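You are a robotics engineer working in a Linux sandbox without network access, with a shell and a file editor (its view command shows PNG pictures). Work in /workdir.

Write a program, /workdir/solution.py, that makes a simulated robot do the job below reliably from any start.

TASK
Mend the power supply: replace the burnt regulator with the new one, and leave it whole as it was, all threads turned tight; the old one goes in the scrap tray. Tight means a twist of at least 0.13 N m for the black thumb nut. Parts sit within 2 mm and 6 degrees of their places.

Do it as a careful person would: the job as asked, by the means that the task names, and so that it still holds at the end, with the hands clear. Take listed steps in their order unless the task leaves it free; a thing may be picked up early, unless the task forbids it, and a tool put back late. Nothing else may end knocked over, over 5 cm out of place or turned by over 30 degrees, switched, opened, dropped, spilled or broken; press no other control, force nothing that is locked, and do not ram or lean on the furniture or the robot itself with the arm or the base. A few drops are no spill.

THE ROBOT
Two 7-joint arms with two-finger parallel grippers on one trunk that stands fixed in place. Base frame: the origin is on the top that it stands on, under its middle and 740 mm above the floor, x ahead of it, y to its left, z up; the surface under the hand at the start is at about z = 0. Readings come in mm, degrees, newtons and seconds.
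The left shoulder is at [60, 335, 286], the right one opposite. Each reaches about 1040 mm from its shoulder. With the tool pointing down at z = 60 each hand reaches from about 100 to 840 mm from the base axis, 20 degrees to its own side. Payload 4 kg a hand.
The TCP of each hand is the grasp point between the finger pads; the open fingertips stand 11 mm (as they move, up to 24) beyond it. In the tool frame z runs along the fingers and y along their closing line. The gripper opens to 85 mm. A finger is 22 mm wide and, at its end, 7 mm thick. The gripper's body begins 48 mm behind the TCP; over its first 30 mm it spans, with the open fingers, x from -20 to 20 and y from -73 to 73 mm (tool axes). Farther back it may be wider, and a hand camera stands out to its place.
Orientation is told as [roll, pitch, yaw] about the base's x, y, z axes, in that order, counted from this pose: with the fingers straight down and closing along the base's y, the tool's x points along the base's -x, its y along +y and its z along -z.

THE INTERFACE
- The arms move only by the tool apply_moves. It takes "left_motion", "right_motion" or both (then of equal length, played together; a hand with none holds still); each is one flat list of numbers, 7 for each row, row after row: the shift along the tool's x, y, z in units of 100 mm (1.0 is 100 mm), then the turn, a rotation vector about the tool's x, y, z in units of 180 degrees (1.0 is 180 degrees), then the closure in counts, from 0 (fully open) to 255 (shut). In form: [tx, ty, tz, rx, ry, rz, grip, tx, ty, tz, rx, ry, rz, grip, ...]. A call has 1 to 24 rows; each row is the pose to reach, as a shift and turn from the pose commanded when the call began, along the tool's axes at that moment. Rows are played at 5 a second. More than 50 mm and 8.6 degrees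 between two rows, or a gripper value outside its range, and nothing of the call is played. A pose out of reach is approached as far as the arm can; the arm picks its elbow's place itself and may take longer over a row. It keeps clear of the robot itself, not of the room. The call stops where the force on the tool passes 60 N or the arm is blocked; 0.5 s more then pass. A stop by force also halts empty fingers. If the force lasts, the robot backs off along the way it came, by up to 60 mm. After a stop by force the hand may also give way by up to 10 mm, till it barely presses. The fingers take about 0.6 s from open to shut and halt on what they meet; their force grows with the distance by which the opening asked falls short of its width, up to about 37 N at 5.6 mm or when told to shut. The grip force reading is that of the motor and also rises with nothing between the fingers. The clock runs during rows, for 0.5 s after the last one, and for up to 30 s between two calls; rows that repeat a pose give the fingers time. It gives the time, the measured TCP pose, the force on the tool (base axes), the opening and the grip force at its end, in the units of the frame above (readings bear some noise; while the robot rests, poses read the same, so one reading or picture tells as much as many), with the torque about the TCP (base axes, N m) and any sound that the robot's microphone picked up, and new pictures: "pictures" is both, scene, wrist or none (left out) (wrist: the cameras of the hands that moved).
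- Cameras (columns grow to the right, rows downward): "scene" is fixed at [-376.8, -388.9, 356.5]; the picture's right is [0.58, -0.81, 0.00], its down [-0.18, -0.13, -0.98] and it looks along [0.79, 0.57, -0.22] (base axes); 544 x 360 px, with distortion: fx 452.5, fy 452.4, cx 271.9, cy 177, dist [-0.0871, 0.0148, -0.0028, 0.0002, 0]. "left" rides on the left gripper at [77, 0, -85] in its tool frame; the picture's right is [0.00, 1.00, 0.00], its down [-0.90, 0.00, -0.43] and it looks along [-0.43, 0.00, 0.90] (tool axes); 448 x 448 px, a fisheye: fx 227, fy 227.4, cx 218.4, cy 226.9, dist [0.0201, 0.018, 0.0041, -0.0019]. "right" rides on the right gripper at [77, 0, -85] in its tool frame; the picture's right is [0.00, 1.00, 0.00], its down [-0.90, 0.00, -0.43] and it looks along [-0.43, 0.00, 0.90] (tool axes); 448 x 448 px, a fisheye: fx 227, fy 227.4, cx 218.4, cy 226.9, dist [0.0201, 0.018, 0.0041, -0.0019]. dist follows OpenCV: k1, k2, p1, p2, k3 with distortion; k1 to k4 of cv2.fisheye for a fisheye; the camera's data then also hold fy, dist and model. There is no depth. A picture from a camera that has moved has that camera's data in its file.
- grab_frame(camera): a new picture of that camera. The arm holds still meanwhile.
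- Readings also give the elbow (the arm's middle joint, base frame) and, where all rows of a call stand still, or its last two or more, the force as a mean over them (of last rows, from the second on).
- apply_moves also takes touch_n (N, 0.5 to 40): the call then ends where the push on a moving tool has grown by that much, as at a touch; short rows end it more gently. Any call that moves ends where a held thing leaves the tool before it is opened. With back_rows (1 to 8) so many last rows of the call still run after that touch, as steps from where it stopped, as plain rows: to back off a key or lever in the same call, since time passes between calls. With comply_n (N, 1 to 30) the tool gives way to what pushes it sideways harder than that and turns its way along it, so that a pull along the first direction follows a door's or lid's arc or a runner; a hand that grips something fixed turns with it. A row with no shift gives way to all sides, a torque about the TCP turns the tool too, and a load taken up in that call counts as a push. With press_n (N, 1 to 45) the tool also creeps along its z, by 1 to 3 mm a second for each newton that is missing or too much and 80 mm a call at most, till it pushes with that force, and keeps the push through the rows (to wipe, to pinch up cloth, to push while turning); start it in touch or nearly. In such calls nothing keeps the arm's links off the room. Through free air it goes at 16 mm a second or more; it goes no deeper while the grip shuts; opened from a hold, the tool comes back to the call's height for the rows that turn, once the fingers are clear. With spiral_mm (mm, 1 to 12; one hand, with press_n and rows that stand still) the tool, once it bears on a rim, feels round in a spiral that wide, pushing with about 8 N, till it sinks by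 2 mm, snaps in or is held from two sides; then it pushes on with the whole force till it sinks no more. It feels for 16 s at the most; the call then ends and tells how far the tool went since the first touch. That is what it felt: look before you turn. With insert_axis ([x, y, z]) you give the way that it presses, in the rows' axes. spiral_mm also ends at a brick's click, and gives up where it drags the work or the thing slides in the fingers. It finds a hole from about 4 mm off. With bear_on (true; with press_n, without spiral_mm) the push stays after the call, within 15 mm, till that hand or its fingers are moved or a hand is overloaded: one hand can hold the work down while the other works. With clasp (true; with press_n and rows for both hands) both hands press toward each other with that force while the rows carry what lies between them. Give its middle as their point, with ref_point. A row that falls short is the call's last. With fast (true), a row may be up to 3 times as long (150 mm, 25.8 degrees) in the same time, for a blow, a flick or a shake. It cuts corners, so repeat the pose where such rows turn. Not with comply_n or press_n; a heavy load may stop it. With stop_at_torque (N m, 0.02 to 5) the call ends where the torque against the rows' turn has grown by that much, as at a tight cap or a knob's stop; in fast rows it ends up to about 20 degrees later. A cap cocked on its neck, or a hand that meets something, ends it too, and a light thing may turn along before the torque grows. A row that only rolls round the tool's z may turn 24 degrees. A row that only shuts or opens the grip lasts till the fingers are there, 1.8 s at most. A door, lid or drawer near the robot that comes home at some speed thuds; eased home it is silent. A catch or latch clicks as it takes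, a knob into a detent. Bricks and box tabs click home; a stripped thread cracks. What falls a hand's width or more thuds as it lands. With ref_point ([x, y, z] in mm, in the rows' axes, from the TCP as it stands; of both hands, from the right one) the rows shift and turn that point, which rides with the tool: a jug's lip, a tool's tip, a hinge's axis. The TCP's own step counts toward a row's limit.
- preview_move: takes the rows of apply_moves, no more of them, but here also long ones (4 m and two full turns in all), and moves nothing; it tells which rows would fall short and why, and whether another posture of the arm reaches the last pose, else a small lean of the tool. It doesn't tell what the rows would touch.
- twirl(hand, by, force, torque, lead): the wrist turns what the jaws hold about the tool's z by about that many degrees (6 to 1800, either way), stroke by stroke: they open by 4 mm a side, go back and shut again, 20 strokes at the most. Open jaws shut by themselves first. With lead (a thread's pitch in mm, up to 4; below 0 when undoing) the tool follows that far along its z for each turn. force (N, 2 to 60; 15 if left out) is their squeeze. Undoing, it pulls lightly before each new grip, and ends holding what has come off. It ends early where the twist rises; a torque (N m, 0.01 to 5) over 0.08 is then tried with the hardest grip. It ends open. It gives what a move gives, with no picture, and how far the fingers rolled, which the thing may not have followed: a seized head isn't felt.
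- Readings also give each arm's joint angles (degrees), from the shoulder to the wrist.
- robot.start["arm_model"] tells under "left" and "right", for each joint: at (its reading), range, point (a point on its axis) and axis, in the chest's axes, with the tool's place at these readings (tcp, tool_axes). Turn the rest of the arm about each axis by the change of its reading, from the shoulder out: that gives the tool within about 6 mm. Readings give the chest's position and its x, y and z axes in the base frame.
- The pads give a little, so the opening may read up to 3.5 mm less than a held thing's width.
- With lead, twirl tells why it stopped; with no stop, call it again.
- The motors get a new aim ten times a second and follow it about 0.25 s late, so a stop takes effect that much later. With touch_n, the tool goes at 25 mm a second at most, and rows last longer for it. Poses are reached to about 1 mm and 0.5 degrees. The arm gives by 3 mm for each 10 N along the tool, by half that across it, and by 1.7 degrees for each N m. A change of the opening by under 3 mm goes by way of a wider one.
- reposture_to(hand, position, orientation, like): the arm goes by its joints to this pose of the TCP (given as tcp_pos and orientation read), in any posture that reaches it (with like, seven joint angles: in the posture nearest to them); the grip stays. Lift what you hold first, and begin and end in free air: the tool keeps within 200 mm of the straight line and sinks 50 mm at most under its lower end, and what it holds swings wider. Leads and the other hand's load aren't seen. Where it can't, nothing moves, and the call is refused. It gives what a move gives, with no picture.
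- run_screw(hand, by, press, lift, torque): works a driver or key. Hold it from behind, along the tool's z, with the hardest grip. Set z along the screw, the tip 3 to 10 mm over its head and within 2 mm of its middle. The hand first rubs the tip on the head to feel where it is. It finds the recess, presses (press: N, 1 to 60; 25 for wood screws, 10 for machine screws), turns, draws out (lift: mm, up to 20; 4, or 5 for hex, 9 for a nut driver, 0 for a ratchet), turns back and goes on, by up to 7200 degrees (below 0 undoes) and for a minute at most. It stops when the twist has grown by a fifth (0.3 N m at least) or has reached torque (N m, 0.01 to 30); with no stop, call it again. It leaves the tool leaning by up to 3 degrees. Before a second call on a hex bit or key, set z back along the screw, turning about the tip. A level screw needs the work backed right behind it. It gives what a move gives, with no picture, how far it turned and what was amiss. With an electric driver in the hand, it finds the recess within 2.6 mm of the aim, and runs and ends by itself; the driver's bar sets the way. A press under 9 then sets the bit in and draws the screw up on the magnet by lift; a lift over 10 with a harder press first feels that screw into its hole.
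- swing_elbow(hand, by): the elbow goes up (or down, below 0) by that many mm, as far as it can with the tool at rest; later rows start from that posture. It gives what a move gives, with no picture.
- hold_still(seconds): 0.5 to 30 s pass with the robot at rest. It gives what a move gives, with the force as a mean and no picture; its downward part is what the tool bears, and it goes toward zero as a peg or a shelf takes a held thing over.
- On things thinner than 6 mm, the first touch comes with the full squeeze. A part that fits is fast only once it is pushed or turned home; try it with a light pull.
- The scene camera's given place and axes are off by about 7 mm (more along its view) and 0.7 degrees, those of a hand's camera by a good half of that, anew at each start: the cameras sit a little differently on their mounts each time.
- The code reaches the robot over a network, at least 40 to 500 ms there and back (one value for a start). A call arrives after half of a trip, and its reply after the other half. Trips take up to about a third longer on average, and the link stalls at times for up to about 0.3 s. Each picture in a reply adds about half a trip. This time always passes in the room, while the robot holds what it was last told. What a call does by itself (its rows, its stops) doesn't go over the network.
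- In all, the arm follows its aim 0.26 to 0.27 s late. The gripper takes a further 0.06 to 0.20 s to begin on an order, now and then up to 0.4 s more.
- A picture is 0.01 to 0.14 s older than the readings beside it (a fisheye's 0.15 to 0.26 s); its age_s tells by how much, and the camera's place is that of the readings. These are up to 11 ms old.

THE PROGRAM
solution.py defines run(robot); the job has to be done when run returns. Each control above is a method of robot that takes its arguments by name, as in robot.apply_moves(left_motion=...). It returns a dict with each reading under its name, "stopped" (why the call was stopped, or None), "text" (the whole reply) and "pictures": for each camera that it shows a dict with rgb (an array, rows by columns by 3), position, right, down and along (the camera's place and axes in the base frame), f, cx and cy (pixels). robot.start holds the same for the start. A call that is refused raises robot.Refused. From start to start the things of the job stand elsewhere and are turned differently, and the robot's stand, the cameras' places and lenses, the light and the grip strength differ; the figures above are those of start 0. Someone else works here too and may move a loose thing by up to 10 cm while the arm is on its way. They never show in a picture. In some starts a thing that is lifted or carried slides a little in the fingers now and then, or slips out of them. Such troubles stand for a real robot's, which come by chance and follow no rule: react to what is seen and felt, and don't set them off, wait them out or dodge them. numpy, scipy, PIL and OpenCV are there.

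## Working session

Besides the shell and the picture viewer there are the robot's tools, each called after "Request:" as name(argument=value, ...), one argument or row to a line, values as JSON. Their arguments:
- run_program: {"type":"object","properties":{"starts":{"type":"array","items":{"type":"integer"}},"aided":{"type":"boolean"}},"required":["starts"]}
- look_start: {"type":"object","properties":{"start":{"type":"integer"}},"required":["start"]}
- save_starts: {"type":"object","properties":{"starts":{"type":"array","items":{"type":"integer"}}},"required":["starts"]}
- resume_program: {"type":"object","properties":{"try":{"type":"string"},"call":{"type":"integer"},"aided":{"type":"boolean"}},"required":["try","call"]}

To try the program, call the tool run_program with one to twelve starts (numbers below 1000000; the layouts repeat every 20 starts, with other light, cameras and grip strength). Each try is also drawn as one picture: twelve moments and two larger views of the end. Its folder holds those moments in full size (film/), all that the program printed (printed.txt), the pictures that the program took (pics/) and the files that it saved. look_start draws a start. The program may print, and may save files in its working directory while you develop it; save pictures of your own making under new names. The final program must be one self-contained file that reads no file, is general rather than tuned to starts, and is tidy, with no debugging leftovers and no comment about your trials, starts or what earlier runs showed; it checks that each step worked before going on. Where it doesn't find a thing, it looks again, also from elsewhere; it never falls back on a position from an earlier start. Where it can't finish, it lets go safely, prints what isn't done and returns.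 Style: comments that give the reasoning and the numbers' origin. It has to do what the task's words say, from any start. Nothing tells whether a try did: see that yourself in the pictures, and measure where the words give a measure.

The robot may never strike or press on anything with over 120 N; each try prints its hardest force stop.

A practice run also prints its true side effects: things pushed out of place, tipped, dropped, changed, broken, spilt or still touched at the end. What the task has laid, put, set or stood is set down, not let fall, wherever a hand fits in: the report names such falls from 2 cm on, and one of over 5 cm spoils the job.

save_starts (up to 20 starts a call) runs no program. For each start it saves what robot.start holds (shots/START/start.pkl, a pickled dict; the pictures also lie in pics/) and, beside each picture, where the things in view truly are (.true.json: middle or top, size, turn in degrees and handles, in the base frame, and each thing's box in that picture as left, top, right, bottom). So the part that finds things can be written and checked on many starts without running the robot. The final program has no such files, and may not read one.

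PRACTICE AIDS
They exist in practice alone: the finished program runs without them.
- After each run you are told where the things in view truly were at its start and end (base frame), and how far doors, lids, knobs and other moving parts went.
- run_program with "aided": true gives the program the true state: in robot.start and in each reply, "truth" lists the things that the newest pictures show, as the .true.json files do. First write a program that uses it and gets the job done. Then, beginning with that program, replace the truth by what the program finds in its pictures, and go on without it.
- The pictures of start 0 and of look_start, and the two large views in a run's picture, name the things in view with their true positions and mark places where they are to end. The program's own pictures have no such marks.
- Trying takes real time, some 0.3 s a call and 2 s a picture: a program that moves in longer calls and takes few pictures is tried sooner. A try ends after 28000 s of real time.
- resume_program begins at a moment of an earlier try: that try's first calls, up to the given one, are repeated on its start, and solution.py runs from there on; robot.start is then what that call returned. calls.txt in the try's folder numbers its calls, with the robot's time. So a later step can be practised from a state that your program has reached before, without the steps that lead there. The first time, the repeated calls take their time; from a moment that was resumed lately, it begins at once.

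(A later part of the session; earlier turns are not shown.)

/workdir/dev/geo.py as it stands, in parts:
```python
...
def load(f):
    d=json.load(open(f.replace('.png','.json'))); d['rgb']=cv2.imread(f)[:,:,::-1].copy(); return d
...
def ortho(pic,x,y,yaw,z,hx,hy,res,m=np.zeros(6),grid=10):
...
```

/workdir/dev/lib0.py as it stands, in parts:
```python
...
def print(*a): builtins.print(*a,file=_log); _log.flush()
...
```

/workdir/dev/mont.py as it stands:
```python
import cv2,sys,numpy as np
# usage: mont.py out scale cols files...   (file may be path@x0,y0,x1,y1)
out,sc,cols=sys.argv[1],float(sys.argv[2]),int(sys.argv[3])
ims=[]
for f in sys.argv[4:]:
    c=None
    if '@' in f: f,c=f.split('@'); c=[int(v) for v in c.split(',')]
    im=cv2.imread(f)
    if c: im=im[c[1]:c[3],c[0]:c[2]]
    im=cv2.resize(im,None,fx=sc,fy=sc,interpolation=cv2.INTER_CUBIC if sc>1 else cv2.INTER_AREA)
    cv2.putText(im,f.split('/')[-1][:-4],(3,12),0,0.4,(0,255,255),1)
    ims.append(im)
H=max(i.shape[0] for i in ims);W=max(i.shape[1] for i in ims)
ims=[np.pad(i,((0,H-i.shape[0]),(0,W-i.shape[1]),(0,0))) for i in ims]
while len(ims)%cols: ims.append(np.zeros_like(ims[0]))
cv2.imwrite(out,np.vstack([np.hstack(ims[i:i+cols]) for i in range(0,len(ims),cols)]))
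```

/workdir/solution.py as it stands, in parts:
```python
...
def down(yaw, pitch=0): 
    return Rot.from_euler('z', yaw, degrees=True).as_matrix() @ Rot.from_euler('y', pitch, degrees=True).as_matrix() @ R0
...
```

View /workdir/pics/a.png

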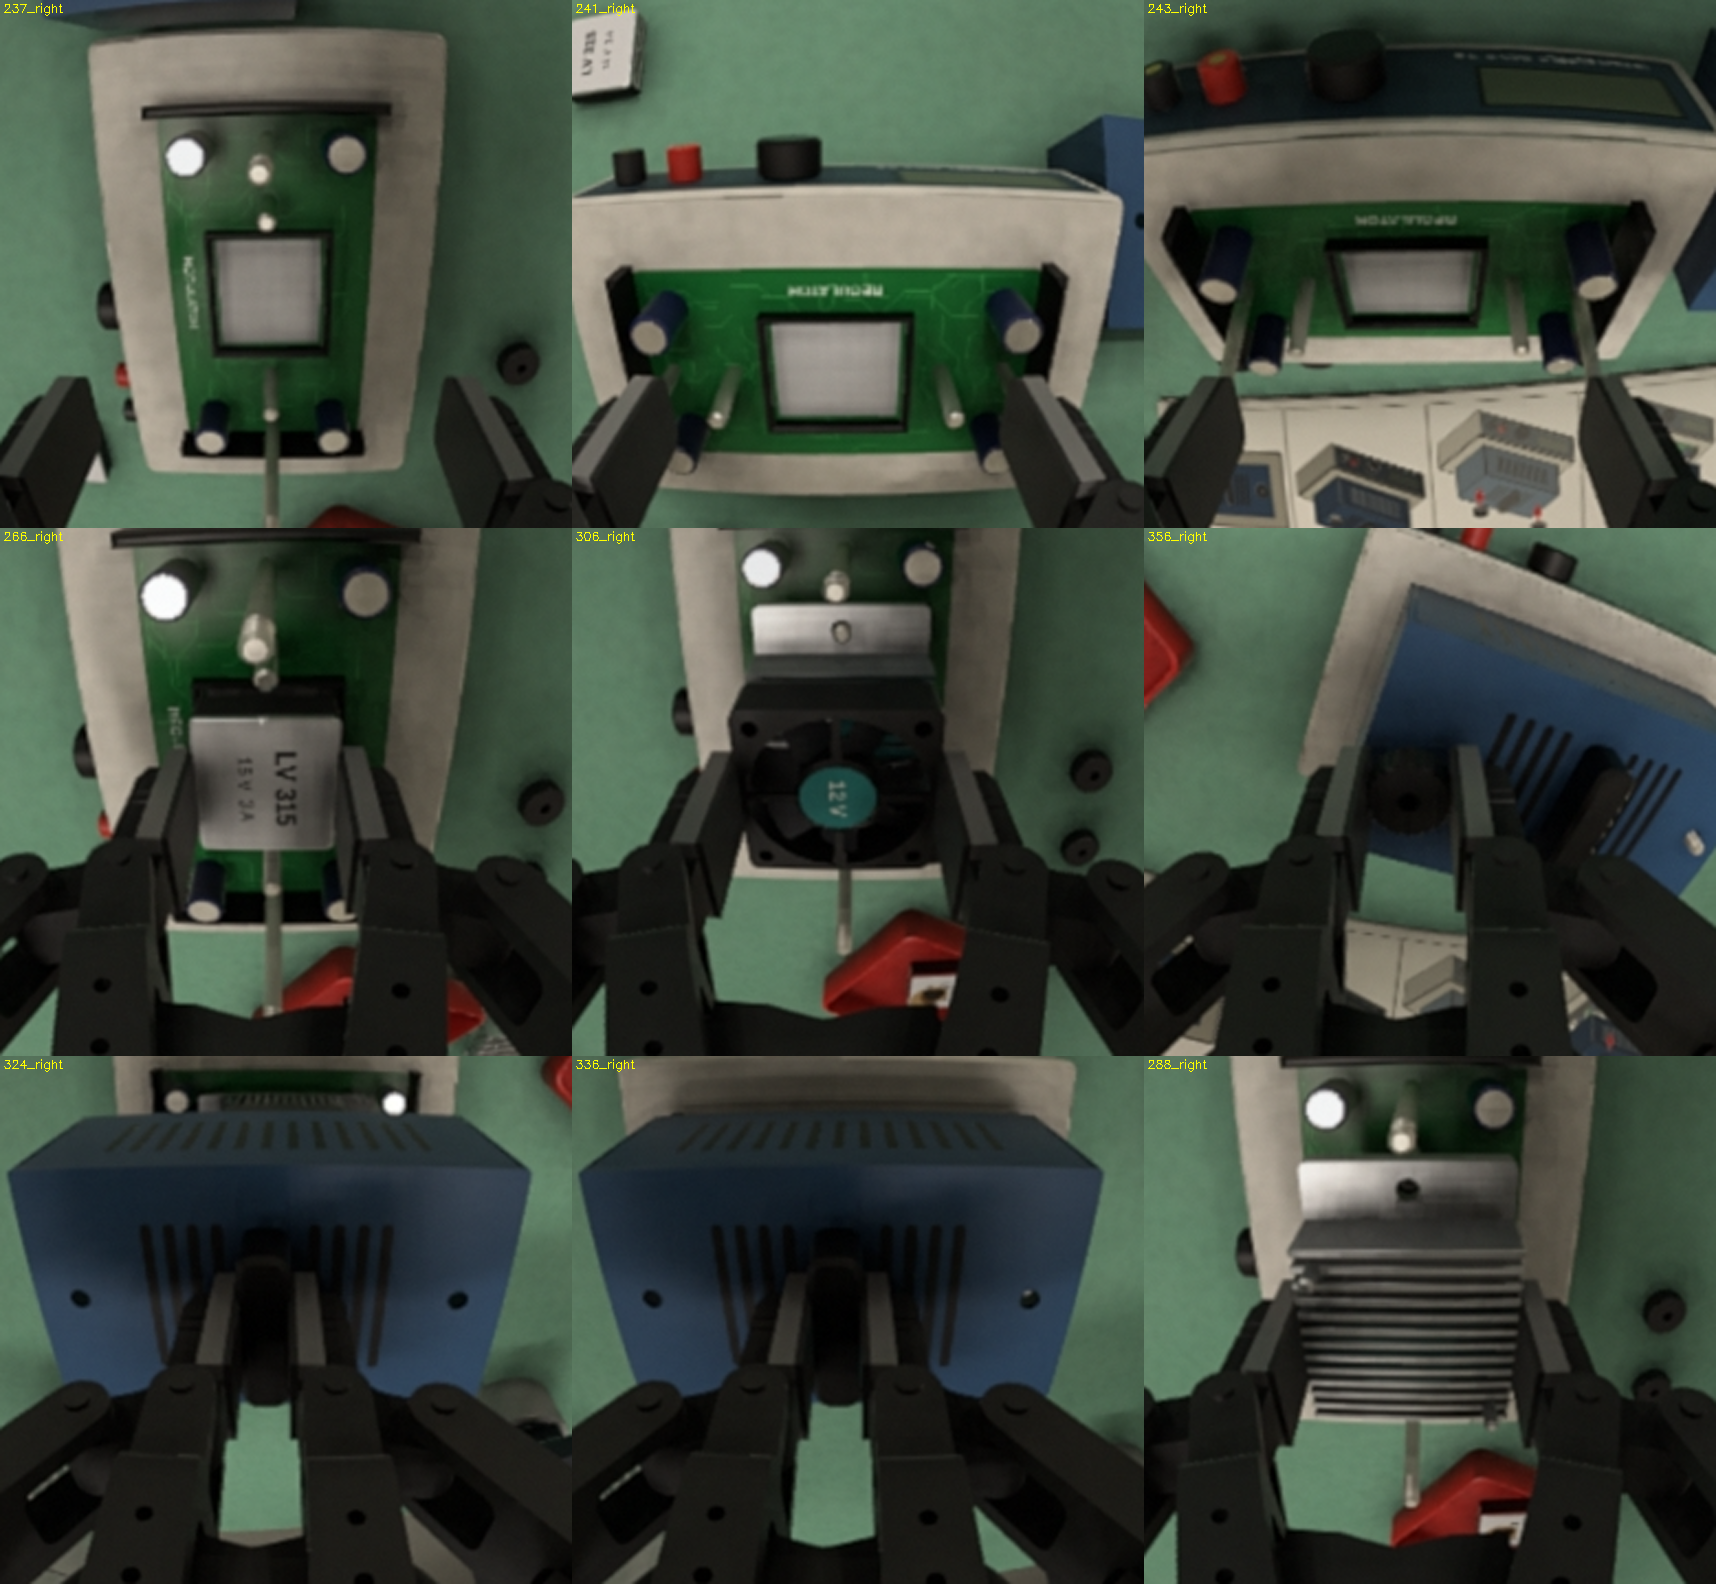

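```bash
cd /workdir; cat runs/011_start0/pics/241_right.json; echo; cat runs/011_start0/pics/243_right.json; echo;  cat runs/010_start0/pics/244_right.json; echo; sed -n 188,202p runs/011_start0/calls.txt; python3 - <<'EOF'
import json,glob
print([json.load(open(f))['age_s'] for f in sorted(glob.glob('runs/01[012]*/pics/*.json'))])
EOF
python3 dev/mont.py pics/a.png 1 3 runs/011_start0/pics/{241,243}_right.png runs/010_start0/pics/244_right.png
```

```text
{"position": [279.4, 148.5, 215.9], "right": [0.17, 0.9853, 0.0121], "down": [0.9834, -0.1705, 0.062], "along": [0.0632, 0.0014, -0.998], "f": 227.0, "cx": 218.4, "cy": 226.9, "fy": 227.4, "dist": [0.0201, 0.018, 0.0041, -0.0019], "model": "fisheye", "age_s": 0.195}
{"position": [169.1, 169.7, 140.2], "right": [0.1741, 0.9847, -0.0003], "down": [0.555, -0.0978, 0.8261], "along": [0.8134, -0.144, -0.5635], "f": 227.0, "cx": 218.4, "cy": 226.9, "fy": 227.4, "dist": [0.0201, 0.018, 0.0041, -0.0019], "model": "fisheye", "age_s": 0.177}
{"position": [285.6, 150.1, 227.6], "right": [0.1738, 0.9848, 0.0006], "down": [0.9831, -0.1735, 0.0571], "along": [0.0564, -0.0094, -0.9983], "f": 227.0, "cx": 218.4, "cy": 226.9, "fy": 227.4, "dist": [0.0201, 0.018, 0.0041, -0.0019], "model": "fisheye", "age_s": 0.195}
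188 345.2 s apply_moves
189 346.4 s apply_moves
190 346.5 s grab_frame
191 347.6 s apply_moves
192 349.9 s apply_moves
193 351.4 s apply_moves
194 351.5 s grab_frame
195 353.4 s apply_moves
196 354.2 s apply_moves
197 355.6 s apply_moves
198 355.7 s grab_frame
199 358.2 s apply_moves
200 358.3 s grab_frame
201 359.7 s apply_moves
202 361.6 s apply_moves
[0.191, 0.187, 0.2, 0.191, 0.178, 0.199, 0.193, 0.194, 0.176, 0.173, 0.195, 0.18, 0.178, 0.184, 0.195, 0.176, 0.202, 0.195, 0.177, 0.175, 0.192, 0.173, 0.18, 0.186, 0.187, 0.188, 0.193, 0.176, 0.203, 0.181, 0.195, 0.189, 0.201, 0.173, 0.191, 0.193, 0.201, 0.181, 0.179, 0.182, 0.185, 0.174, 0.183]
```

View /workdir/pics/a.png

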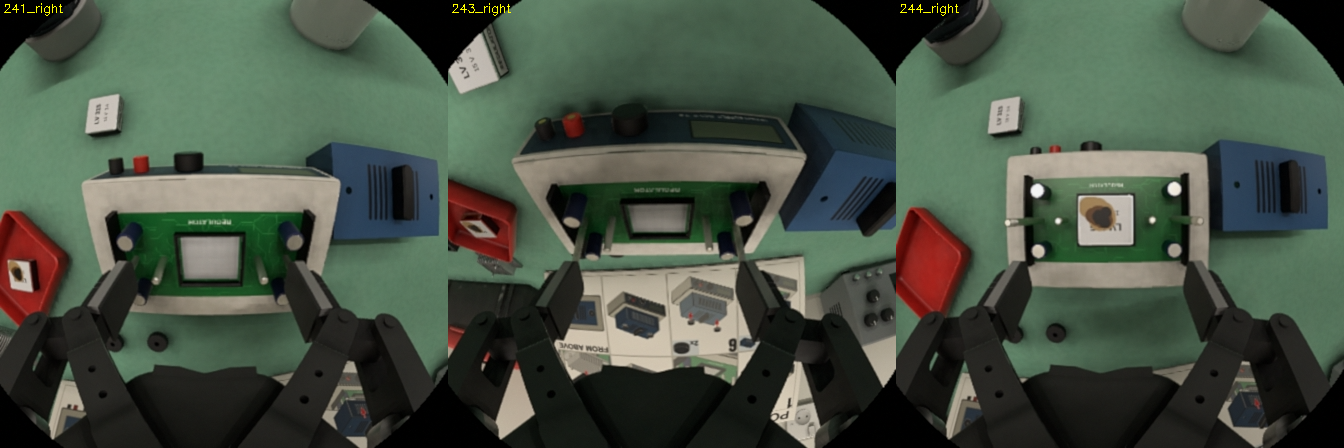

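```bash
cd /workdir
cat > dev/p1_vision.py <<'EOF'
# --------------------------------------------------------------------------
# Poses: 4x4 matrices, mm and degrees
# --------------------------------------------------------------------------

TOOL_DOWN = np.diag([-1.0, 1.0, -1.0])  # tool axes at roll = pitch = yaw = 0


def pose(xyz=(0, 0, 0), yaw=0.0):
    """An upright frame at xyz, turned by yaw about the vertical."""
    c, s = np.cos(np.radians(yaw)), np.sin(np.radians(yaw))
    return np.array([[c, -s, 0, xyz[0]], [s, c, 0, xyz[1]], [0, 0, 1, xyz[2]], [0, 0, 0, 1.0]])


def twist(v):
    """The pose for a shift v[:3] and a rotation vector v[3:]."""
    T = np.eye(4)
    T[:3, :3] = cv2.Rodrigues(np.radians(np.asarray(v[3:], float)))[0]
    T[:3, 3] = v[:3]
    return T


def untwist(T):
    return np.r_[T[:3, 3], Rotation.from_matrix(T[:3, :3]).as_rotvec(degrees=True)]


def inv(T):
    out = np.eye(4)
    out[:3, :3] = T[:3, :3].T
    out[:3, 3] = -T[:3, :3].T @ T[:3, 3]
    return out


def apply(T, points):
    return np.asarray(points, float) @ T[:3, :3].T + T[:3, 3]


def shifted(T, dx=0.0, dy=0.0, dz=0.0):
    """T moved along the base's axes."""
    return pose((dx, dy, dz)) @ T


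def yaw_of(T):
    """Heading of a part or of the tool, taken from its y axis (both have it level)."""
    return float(np.degrees(np.arctan2(-T[0, 1], T[1, 1])))


def tilt_of(T):
    return float(np.degrees(np.arccos(np.clip(T[2, 2], -1, 1))))


def wrap(angle):
    return (angle + 180.0) % 360.0 - 180.0


def tool_pose(xyz, yaw):
    """The tool pointing straight down."""
    T = pose(xyz, yaw)
    T[:3, :3] = T[:3, :3] @ TOOL_DOWN
    return T


def tip_reach(gap):
    """How far the fingertips stand beyond the TCP (measured by touching the table)."""
    return float(np.interp(gap, [0, 11, 25, 38.5, 52, 65, 85], [23.9, 24.3, 23.9, 22.7, 20.5, 17.7, 10.9]))


# --------------------------------------------------------------------------
# Shapes: what a camera can see of a thing
# --------------------------------------------------------------------------

UP = (0.0, 0.0, 1.0)


class Shape:
    """Points along a thing's edges, and solid blocks that hide what lies behind them.

    Each point has the edge's direction, the normals of the two faces that meet there (it shows
    if either faces the camera), and a shade: +1 if the left side of the edge, seen from outside,
    is the brighter one, -1 if it is the darker one, 0 if that depends on the background.
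    """

    def __init__(self):
        self.table = np.zeros((0, 13))
        self.blocks = np.zeros((0, 2, 3))

    def _add(self, points, along, face1, face2, shade):
        columns = [np.broadcast_to(c, points.shape) for c in (points, along, face1, face2)]
        self.table = np.vstack([self.table, np.hstack(columns + [np.full((len(points), 1), shade)])])

    def line(self, a, b, face1=UP, face2=UP, shade=0, margin=2.0, step=3.0):
        a, b = np.array(a, float), np.array(b, float)
        length = np.linalg.norm(b - a)
        at = np.linspace(margin, length - margin, max(2, round((length - 2 * margin) / step) + 1))
        self._add(a + np.outer(at, b - a) / length, (b - a) / length, face1, face2, shade)

    def rectangle(self, half_x, half_y, z, x=0.0, face=UP, rim=True, **more):
        """A level rectangle, counter-clockwise; with rim, the edge of a body, else a print."""
        corners = [(x + half_x, -half_y, z), (x + half_x, half_y, z), (x - half_x, half_y, z), (x - half_x, -half_y, z)]
        for i, side in enumerate([(1, 0, 0), (0, 1, 0), (-1, 0, 0), (0, -1, 0)]):
            self.line(corners[i], corners[(i + 1) % 4], face, side if rim else face, **more)

    def circle(self, x, y, z, radius, face=UP, rim=False, shade=0, step=2.0):
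        at = np.linspace(0, 2 * np.pi, max(8, round(2 * np.pi * radius / step)), endpoint=False)
        out = np.stack([np.cos(at), np.sin(at), 0 * at], 1)
        self._add(np.array([x, y, z]) + radius * out, np.cross(UP, out), face, out if rim else face, shade)

    def block(self, half_x, half_y, z0, z1, x=0.0, y=0.0):
        self.blocks = np.vstack([self.blocks, [[[x - half_x, y - half_y, z0], [x + half_x, y + half_y, z1]]]])


def hand_shape(gap):
    """The gripper as blocks in the tool frame: pads, the links behind them, and the body."""
    shape, tip = Shape(), tip_reach(gap)
    for side in (-1, 1):
        shape.block(12.5, 8, tip - 45, tip + 1, y=side * (gap / 2 + 7))
        shape.block(14, 25, tip - 70, tip - 40, y=side * (gap / 2 + 24))
        shape.block(21, 25, -100, tip - 50, y=side * (gap / 2 + 22))
    shape.block(22, 50, -100, tip - 60 - 0.3 * (85 - gap))
    return shape


# --------------------------------------------------------------------------
# Pictures and fitting shapes to them
# --------------------------------------------------------------------------

class View:
    """One picture of a hand's fisheye camera.

    mount is the hand's shared, calibrated correction of the camera's given place; things is what
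    else stands in the scene, as (shape, pose) pairs, and can hide an edge.
    """

    def __init__(self, picture, mount, tool, gap, things=()):
        self.rgb = picture["rgb"].astype(np.float32)
        self.given = np.eye(4)
        axes = np.array([picture["right"], picture["down"], picture["along"]], float).T
        self.given[:3, :3] = Rotation.from_matrix(axes).as_matrix()
        self.given[:3, 3] = picture["position"]
        self.focal = np.array([picture["f"], picture["fy"]], float)
        self.centre = np.array([picture["cx"], picture["cy"]], float)
        self.dist = np.array(picture["dist"], float)
        self.mount, self.tool = mount, tool
        self.hiders = [(hand_shape(gap), tool)] + list(things)

    def camera(self):
        return self.given @ twist(self.mount)

    def pixels(self, points):
        """Pixels of points in the camera's frame (OpenCV's fisheye model)."""
        r = np.hypot(points[..., 0], points[..., 1]) + 1e-9
        angle = np.arctan2(r, points[..., 2])
        k, a2 = self.dist, angle * angle
        bent = angle * (1 + a2 * (k[0] + a2 * (k[1] + a2 * (k[2] + a2 * k[3]))))
        return points[..., :2] * (bent / r)[..., None] * self.focal + self.centre

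    def project(self, points):
        return self.pixels(apply(inv(self.camera()), points))

    def sees(self, points, more_hiders=(), margin=6):
        """Which base-frame points lie in the lens's round image and behind no block."""
        px = self.project(points)
        size = np.array(self.rgb.shape[1::-1])
        seen = np.all((px > margin) & (px < size - 1 - margin), -1)
        seen &= np.linalg.norm(px - self.centre, axis=-1) < 1.08 * self.focal[0]
        eye = self.camera()[:3, 3]
        for shape, T in [*self.hiders, *more_hiders]:
            start = apply(inv(T), eye)
            ray = apply(inv(T), points) - start + 1e-9
            for low, high in shape.blocks:
                a, b = (low - start) / ray, (high - start) / ray
                enter, leave = np.minimum(a, b).max(-1), np.maximum(a, b).min(-1)
                seen &= ~((enter < leave) & (leave > 0) & (enter < 0.99))
        return seen

    def colours(self, px):
        px = np.asarray(px, np.float32).reshape(len(px), -1, 2)
        return cv2.remap(self.rgb, px, None, cv2.INTER_CUBIC, borderMode=cv2.BORDER_REPLICATE)

    def visible_edges(self, shape, T):
        points = apply(T, shape.table[:, :3])
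        to_eye = apply(inv(T), self.camera()[:3, 3]) - shape.table[:, :3]
        to_eye /= np.linalg.norm(to_eye, axis=1, keepdims=True)
        facing = np.maximum((to_eye * shape.table[:, 6:9]).sum(1), (to_eye * shape.table[:, 9:12]).sum(1))
        return np.flatnonzero((facing > 0.12) & self.sees(points, [(shape, T)]))


class Edges:
    """For each visible edge point of a shape, the picture's colour steps within reach px of it."""

    KEEP = 4  # candidates for each point

    def __init__(self, view, shape, T, reach):
        self.view, self.index = view, view.visible_edges(shape, T)
        table = shape.table[self.index]
        self.points = table[:, :3]
        self.px = view.project(apply(T, self.points))
        along = view.project(apply(T, self.points + 0.2 * table[:, 3:6])) - self.px
        along /= np.linalg.norm(along, axis=1, keepdims=True) + 1e-9
        self.normal = np.stack([along[:, 1], -along[:, 0]], 1)  # to the edge's left
        self.offset = self.strength = np.zeros((0, self.KEEP))
        if not len(table):
            return
        at = np.arange(-reach - 1.5, reach + 1.6, 0.5)
        across = self.px[:, None] + at[None, :, None] * self.normal[:, None]
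        profile = sum(view.colours(across + k * along[:, None]) for k in (-1, 0, 1)) / 3
        step = profile[:, 2:] - profile[:, :-2]
        size = np.linalg.norm(step, axis=2)
        size[step.sum(2) * table[:, 12:13] < 0] = 0
        left, mid, right = size[:, :-2], size[:, 1:-1], size[:, 2:]
        # Steps are weighed against the brightness around them, so that shadow does not hide them.
        contrast = mid / (profile[:, 2:-2].mean(2) + 25)
        contrast[(mid < left) | (mid <= right) | (contrast < 0.05)] = 0
        exact = at[2:-2] + 0.25 * (left - right) / np.minimum(left - 2 * mid + right, -1e-6)
        best = np.argsort(-contrast, axis=1)[:, :self.KEEP]
        self.offset = np.take_along_axis(exact, best, 1)
        self.strength = np.minimum(np.take_along_axis(contrast, best, 1) / 0.25, 1)

    def place(self, T, camera):
        """Where the points fall along their normals if the thing is at T."""
        return ((self.view.pixels(apply(inv(camera) @ T, self.points)) - self.px) * self.normal).sum(1)

    def match(self, placed, scale):
        """Each point's miss against its likeliest candidate, and a robust weight for it."""
        miss = self.offset - placed[:, None]
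        weight = self.strength / (1 + (miss / scale) ** 2) ** 2
        best = weight.argmax(1)[:, None]
        return np.take_along_axis(miss, best, 1)[:, 0], np.take_along_axis(weight, best, 1)[:, 0]


class Fit:
    """A fitted pose; score is the share of the visible edge points that lie on a colour step."""

    def __init__(self, T, score, count):
        self.pose, self.score, self.count = T, score, count


FLAT = (30, 30, 0, 0, 0, 30)  # a thing that stands on a known level: x, y and yaw are free
FREE = (30, 30, 30, 30, 30, 30)
MOUNT_SPREAD = (4, 4, 4, 0.5, 0.5, 0.5)  # a little over the stated error of a hand camera's place


def fit(views, shape, T, spread=FLAT, reaches=(5, 2.5), calibrate=False):
    """Move a shape from the pose T until its edges lie on the pictures' colour steps.

    spread tells how far the thing may plausibly be from T, along and about its own axes (0 holds
    that axis). With calibrate, the camera's mount is fitted too, and changed in place.
    """
    mount = views[0].mount
    spread = np.r_[spread, MOUNT_SPREAD if calibrate else np.zeros(6)]
    free = np.flatnonzero(spread)
    x = np.r_[np.zeros(6), mount]

    def placed(x):
        at, on_hand = T @ twist(x[:6]), twist(x[6:])
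        return [e.place(at, e.view.given @ on_hand) for e in edges]

    def matched(now, scale):
        return [np.concatenate(v) for v in zip(*[e.match(p, scale) for e, p in zip(edges, now)])]

    for reach in reaches:
        edges = [Edges(view, shape, T @ twist(x[:6]), reach) for view in views]
        now = placed(x)
        slopes = np.stack([np.concatenate(placed(x + 0.01 * np.eye(12)[i])) - np.concatenate(now) for i in free], 1) / 0.01
        for scale in np.geomspace(0.8 * reach, 0.2 * reach + 0.2, 6):
            miss, weight = matched(now, scale)
            normal = slopes.T @ (slopes * weight[:, None]) + np.diag(spread[free] ** -2.0)
            x[free] += np.linalg.solve(normal, slopes.T @ (weight * miss) - x[free] / spread[free] ** 2)
            now = placed(x)
        mount[:] = x[6:]
    miss, weight = matched(now, 1.0)
    on_edge = (np.abs(miss) < 0.8) & (weight > 0.15)
    return Fit(T @ twist(x[:6]), float(on_edge.sum() / max(len(miss), 12)), len(miss))
EOF
cat > dev/p0_head.py <<'EOF'
import cv2
import numpy as np
from scipy import ndimage
from scipy.spatial.transform import Rotation


EOF
cat > dev/tools.py <<'EOF'
import sys,glob,json
exec(''.join(open(f).read() for f in sorted(glob.glob('/workdir/dev/p[0-3]_*.py'))))
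from geo import load, ortho
CAM=np.eye(4); CAM[:3,:3]=np.array([[0,1,0],[-0.9027,0,-0.4302],[-0.4302,0,0.9027]]).T; CAM[:3,3]=[77,0,-85]
def mkview(f,mount,gap=85,things=()):
    p=load(f); v=View(p,mount,np.eye(4),gap,things); v.tool=v.given@inv(CAM); v.hiders[0]=(hand_shape(gap),v.tool); v.name=f; return v
def draw(v,items,sc=3,crop=None,size=200):
    im=cv2.resize((255*(v.rgb[:,:,::-1]/255)**0.7).astype(np.uint8),None,fx=sc,fy=sc,interpolation=cv2.INTER_CUBIC)
    for shape,T in items:
        e=Edges(v,shape,T,2.5); miss,w=e.match(np.zeros(len(e.px)),1.0)
        for p,m,ww in zip(e.px,miss,w):
            cv2.circle(im,tuple(int(round(c)) for c in (p+0.5)*sc-0.5),1,(0,255,0) if abs(m)<0.8 and ww>0.15 else (0,0,255),-1)
    if crop is None:
        c=np.clip(v.project(items[0][1][:3,3]),size/2,448-size/2).astype(int); crop=(c[0]-size//2,c[1]-size//2,c[0]+size//2,c[1]+size//2)
    return im[crop[1]*sc:crop[3]*sc,crop[0]*sc:crop[2]*sc]
def tile(ims,cols,out='/workdir/pics/a.png'):
    H=max(i.shape[0] for i in ims);W=max(i.shape[1] for i in ims)
    ims=[np.pad(i,((0,H-i.shape[0]),(0,W-i.shape[1]),(0,0))) for i in ims]
    while len(ims)%cols: ims.append(np.zeros_like(ims[0]))
    cv2.imwrite(out,np.vstack([np.hstack(ims[i:i+cols]) for i in range(0,len(ims),cols)]))
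def P(T): return np.r_[T[:3,3],yaw_of(T),tilt_of(T)].round(2)
np.set_printoptions(suppress=True,linewidth=170)
EOF
cat > dev/g1.py <<'EOF'
from tools import *
s=Shape(); s.rectangle(66,38,103); s.block(65,37,48,102)
for x in (-52,52): s.circle(x,0,115,11,shade=-1); s.block(10,10,103,114,x=x)
s.block(6,24,103,119)
m=np.zeros(6)
vs=[mkview('../runs/004_start0/pics/018_right.png',m),mkview('../runs/004_start0/pics/000_right.png',m)]+[mkview(f'../runs/005_start0/pics/0{n}_right.png',m,38) for n in (44,50,55,58)]
f=fit(vs,s,pose((290.5,147.5,0),-100),reaches=(10,6,3,2),calibrate=True); print(P(f.pose),f.score,f.count,m.round(2))
x,y=f.pose[:2,3]; yw=yaw_of(f.pose)
L=lambda n:load(f'../runs/{n}_right.png')
ims=[ortho(L('005_start0/pics/050'),x,y,yw,103,75,45,0.25,m),ortho(L('005_start0/pics/050'),x,y,yw,120,75,45,0.25,m),ortho(L('004_start0/pics/018'),x,y,yw,120,75,45,0.25,m)]
ims+=[ortho(L('011_start0/pics/237'),x,y,yw,z,75,45,0.25,m) for z in (48,54,66)]
ims+=[ortho(L('009_start0/pics/177'),x,y,yw,98,75,45,0.25,m),ortho(L('010_start0/pics/213'),x,y,yw,83,75,45,0.25,m),ortho(L('010_start0/pics/208'),x,y,yw,66,75,45,0.25,m)]
tile(ims,3)
EOF
cd dev; time python3 g1.py
```

```text
[ 291.28  147.31    0.   -100.      0.  ] 0.7998037291462218 1019 [4.43 3.   1.9  0.48 0.02 0.32]
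real	0m2.714s
user	0m1.541s
sys	0m1.254s
```

View /workdir/pics/a.png

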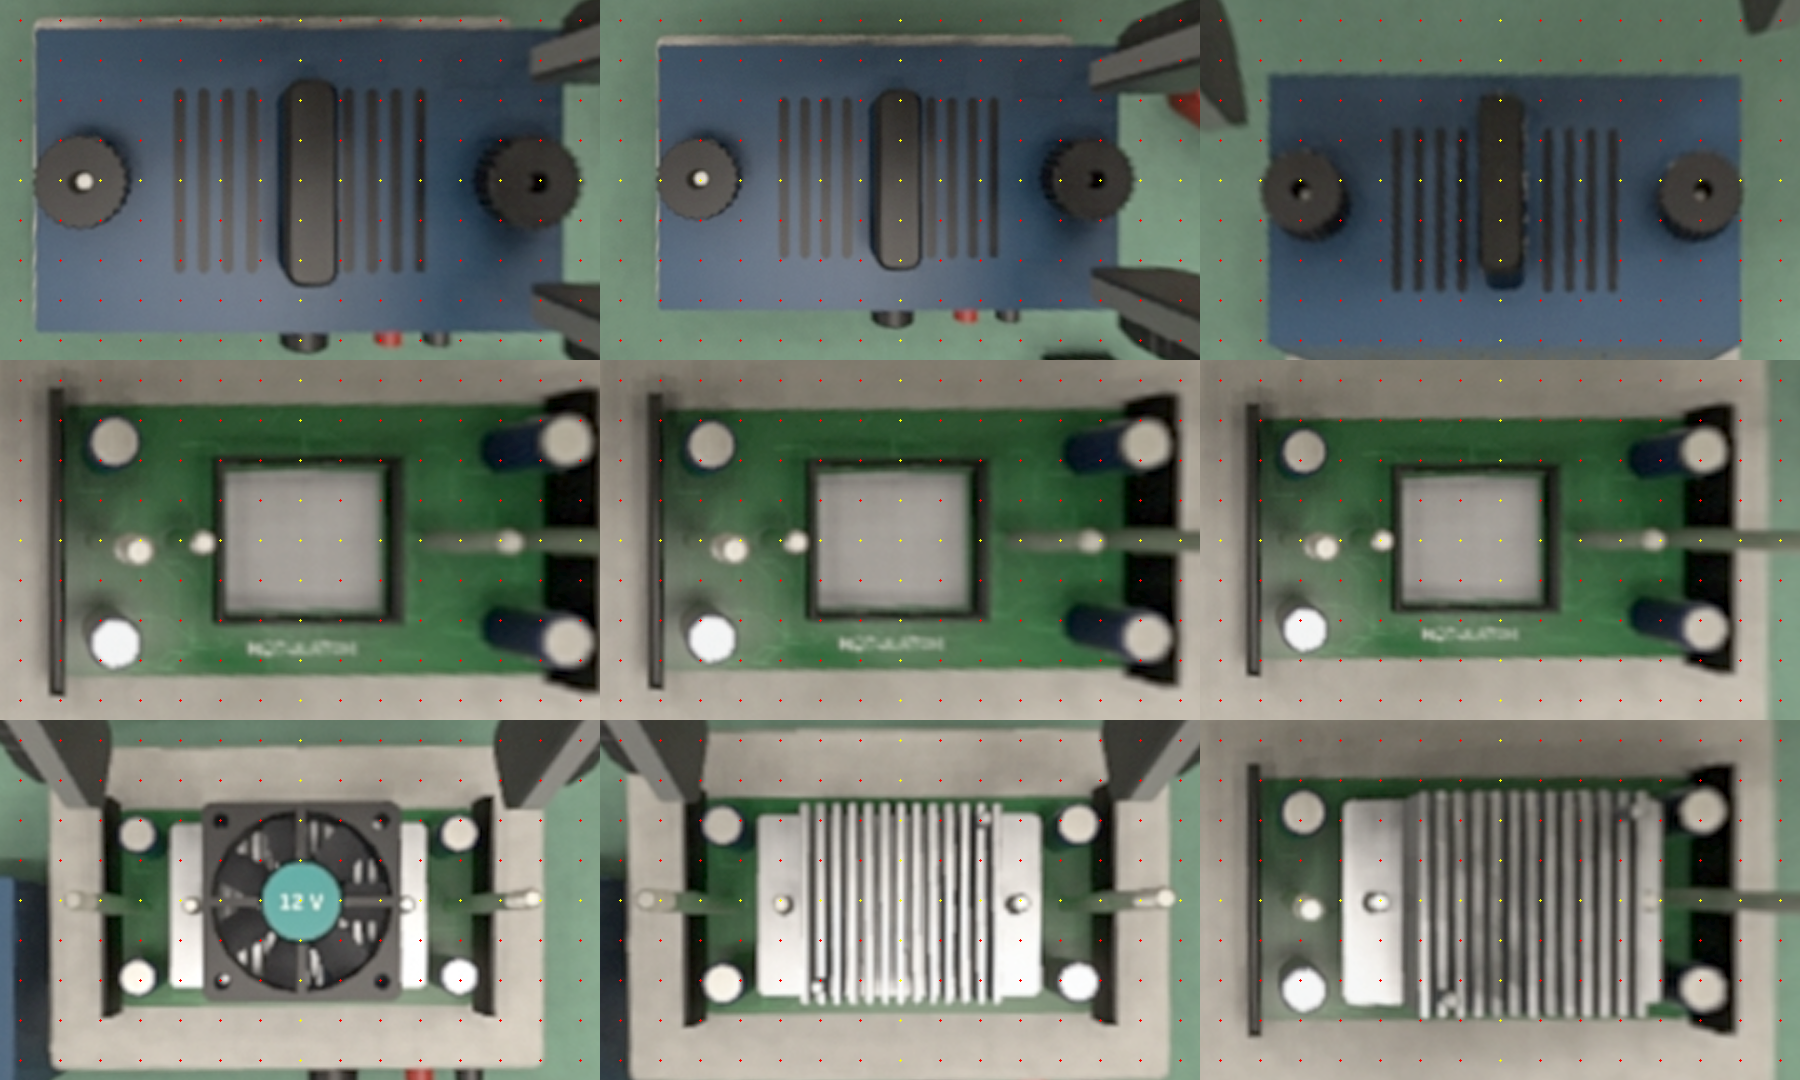

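```bash
cd /workdir/dev; cat > g2.py <<'EOF'
from tools import *
def geofit(build,g,sets,mount,free,reaches=(3,2,1.5),cal=False,posefree=(0,1,5)):
    """sets: list of (views,T0); shared geometry, pose per set"""
    names=list(free); x=np.r_[[g[n] for n in names],np.zeros(6*len(sets)),mount]; ng=len(names)
    idx=list(range(ng))+[ng+6*i+k for i in range(len(sets)) for k in posefree]+(list(range(len(x)-6,len(x))) if cal else [])
    def sh(x): return build({**g,**dict(zip(names,x[:ng]))})
    for reach in reaches:
        s=sh(x); n0=len(s.table); mount[:]=x[-6:]
        E=[(i,Edges(v,s,T@twist(x[ng+6*i:ng+6*i+6]),reach)) for i,(vs,T) in enumerate(sets) for v in vs]
        x0=x.copy()
        def placed(x):
            s=sh(x); out=[]
            if len(s.table)!=n0: return None
            for i,e in E:
                e.points=s.table[e.index,:3]; out.append(e.place(sets[i][1]@twist(x[ng+6*i:ng+6*i+6]),e.view.given@twist(x[-6:])))
            return np.concatenate(out)
        p0=placed(x); J=[]
        for k in idx:
            for h in (0.002,-0.002):
                p=placed(x+h*np.eye(len(x))[k])
                if p is not None: J.append((p-p0)/h); break
        J=np.array(J).T; cuts=np.cumsum([len(e.px) for _,e in E])[:-1]; d=np.zeros(len(idx))
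        for sc in np.geomspace(0.7*reach,0.5,8):
            now=np.split(p0+J@d,cuts); miss,w=[np.concatenate(v) for v in zip(*[e.match(p,sc) for (_,e),p in zip(E,now)])]
            d+=np.linalg.solve(J.T@(J*w[:,None])+0.05*np.eye(len(d)),J.T@(w*miss))
        x[idx]+=d
    mount[:]=x[-6:]; g.update(zip(names,x[:ng]))
    print({n:round(float(g[n]),2) for n in names},'mount',mount.round(2),'rms',np.sqrt((w*miss**2).sum()/w.sum()).round(2))
    Ts=[T@twist(x[ng+6*i:ng+6*i+6]) for i,(vs,T) in enumerate(sets)]
    print(' poses',[P(T)[:4].tolist() for T in Ts])
    return sh(x),Ts
def cover(g):
    s=Shape(); s.rectangle(g['hx'],g['hy'],103); s.block(65,37,48,102.5); s.rectangle(g['hx'],g['hy'],g['zb'],face=(0,0,-1))
    for x in (12,18,24,30):
        for sg in (-1,1):
            c=sg*(g['s0']+(x-12)/6*g['sp'])
            s.line((c+g['sw'],-20,103),(c+g['sw'],20,103),shade=-1,step=4); s.line((c-g['sw'],20,103),(c-g['sw'],-20,103),shade=-1,step=4)
    s.block(6,22,103,119.5); s.rectangle(g['gx'],g['gy'],g['gz'],shade=-1,margin=4)
    if g['nuts']:
        for x in (-1,1): s.circle(x*g['nx'],0,g['nz'],g['nr'],rim=True,shade=-1); s.block(8,8,103,114,x=x*52)
    else:
        for x in (-1,1): s.circle(x*g['nx'],0,103,g['hr'],shade=-1)
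    return s
def case(g):
    s=Shape(); s.rectangle(g['cx'],g['cy'],g['cz'],shade=1,margin=6,step=5); s.block(84,54,0,45)
    s.line((58,g['py'],g['pz']),(-58,g['py'],g['pz']),shade=-1); s.line((-58,-g['py'],g['pz']),(58,-g['py'],g['pz']),shade=-1)
    for sg in (-1,1):
        s.line((sg*g['rx'],-sg*33,g['rz']),(sg*g['rx'],sg*33,g['rz']),shade=-1); s.block(1.2,35,46,g['rz']-0.5,x=sg*61.5)
        for sy in (-1,1): s.circle(sg*g['kx'],sy*g['ky'],g['kz'],g['kr'],shade=1); s.block(4.5,4.5,48,g['kz']-1,x=sg*50,y=sy*22.5)
        s.circle(sg*g['tx'],0,g['tz'],g['tr'],shade=1,step=1.5); s.block(2,2,48,108,x=sg*52)
    lv=g['level']
    if lv<=1:
        for sg in (-1,1): s.circle(sg*g['qx'],0,g['qz'],g['qr'],shade=1,step=1.5); s.block(2,2,48,72,x=sg*32)
    if lv==0:
        s.rectangle(g['ax'],g['ay'],48,rim=False,shade=1); s.rectangle(g['ox'],g['oy'],g['oz'],shade=-1)
        for sg in (-1,1): s.block(1,20,48,53,x=sg*22); s.block(22,1,48,53,y=sg*20)
    if lv>=1: s.block(20,18,48,62)
    if lv>=2: s.block(39,25,62,68); s.block(25,25,62,83)
    if lv>=3: s.block(25,25,83,98)
    return s
if __name__=='__main__':
    m=np.array([4.43,3.,1.9,0.48,0.02,0.32]); T=pose((290.7,147.3,0),-100)
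    V=lambda n,gap=85:mkview(f'../runs/{n[:3]}_start0/pics/{n[4:]}_right.png',m,gap)
    g=dict(hx=66,hy=38,zb=48,s0=12,sp=6,sw=1.35,gx=6,gy=22.5,gz=119,nx=52,nz=115,nr=11,nuts=1,hr=3)
    vs=[V('004/018'),V('004/000')]+[V(f'005/0{n}',38) for n in (44,50,55,58)]
    s,Ts=geofit(cover,g,[(vs,T)],m,'hx hy zb s0 sp sw gx gy gz nx nz nr'.split(),cal=True)
    ims=[draw(v,[(s,Ts[0])],2,size=280) for v in vs[::2]]
    g=dict(cx=85,cy=55,cz=47,py=33.5,pz=48,rx=63,rz=59,kx=50,ky=22.5,kz=68,kr=5.3,tx=52,tz=110,tr=2,qx=32,qz=76,qr=2,ax=19.5,ay=17.5,ox=23,oy=20.5,oz=53.5,level=3)
    common='cx cy cz py pz rx rz kx ky kz kr tx tz tr'.split()
    v3=[V(f'009/{n}') for n in (164,169,174,180,185)]
    v1=[V('010/239'),V('010/246'),V('011/243')]
    g['level']=3; s,Ts=geofit(case,g,[(v3,T)],m.copy() if 0 else m,common,reaches=(4,3,2,1.5))
    ims+=[draw(v,[(s,Ts[0])],2,size=280) for v in v3[::2]]
    g['level']=1; s,Ts=geofit(case,g,[(v1,T)],m,common+['qx','qz','qr'],reaches=(4,3,2,1.5))
    ims+=[draw(v,[(s,Ts[0])],2,size=280) for v in v1[:1]]
    g['level']=0; v0=[V('011/237'),V('011/243')]; s,Ts=geofit(case,g,[(v0,T)],m,'ax ay ox oy oz'.split())
    ims+=[draw(v,[(s,Ts[0])],2,size=280) for v in v0]
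    tile(ims,3)
EOF
time python3 g2.py
```

```text
{'hx': 65.9, 'hy': 37.92, 'zb': 48.15, 's0': 12.05, 'sp': 5.98, 'sw': 1.46, 'gx': 5.72, 'gy': 23.32, 'gz': 116.56, 'nx': 51.97, 'nz': 112.19, 'nr': 11.5} mount [ 4.4   3.12  2.45  0.57 -0.    0.29] rms 0.19
 poses [[291.14, 147.15, 0.0, -100.0]]
{'cx': 86.17, 'cy': 56.17, 'cz': 44.63, 'py': 33.77, 'pz': 48.6, 'rx': 63.45, 'rz': 59.41, 'kx': 49.33, 'ky': 21.82, 'kz': 67.42, 'kr': 4.95, 'tx': 51.76, 'tz': 110.56, 'tr': 1.61} mount [ 4.4   3.12  2.45  0.57 -0.    0.29] rms 0.23
 poses [[291.29, 146.87, 0.0, -99.76]]
{'cx': 86.25, 'cy': 55.77, 'cz': 45.7, 'py': 33.4, 'pz': 50.08, 'rx': 64.11, 'rz': 59.06, 'kx': 48.88, 'ky': 21.55, 'kz': 68.64, 'kr': 4.79, 'tx': 51.84, 'tz': 110.02, 'tr': 1.67, 'qx': 32.57, 'qz': 73.86, 'qr': 2.11} mount [ 4.4   3.12  2.45  0.57 -0.    0.29] rms 0.24
 poses [[291.01, 147.21, 0.0, -99.81]]
{'ax': 19.25, 'ay': 17.27, 'ox': 22.16, 'oy': 20.49, 'oz': 53.64} mount [ 4.4   3.12  2.45  0.57 -0.    0.29] rms 0.26
 poses [[291.19, 146.8, 0.0, -99.81]]
real	0m2.556s
user	0m2.160s
sys	0m0.616s
```

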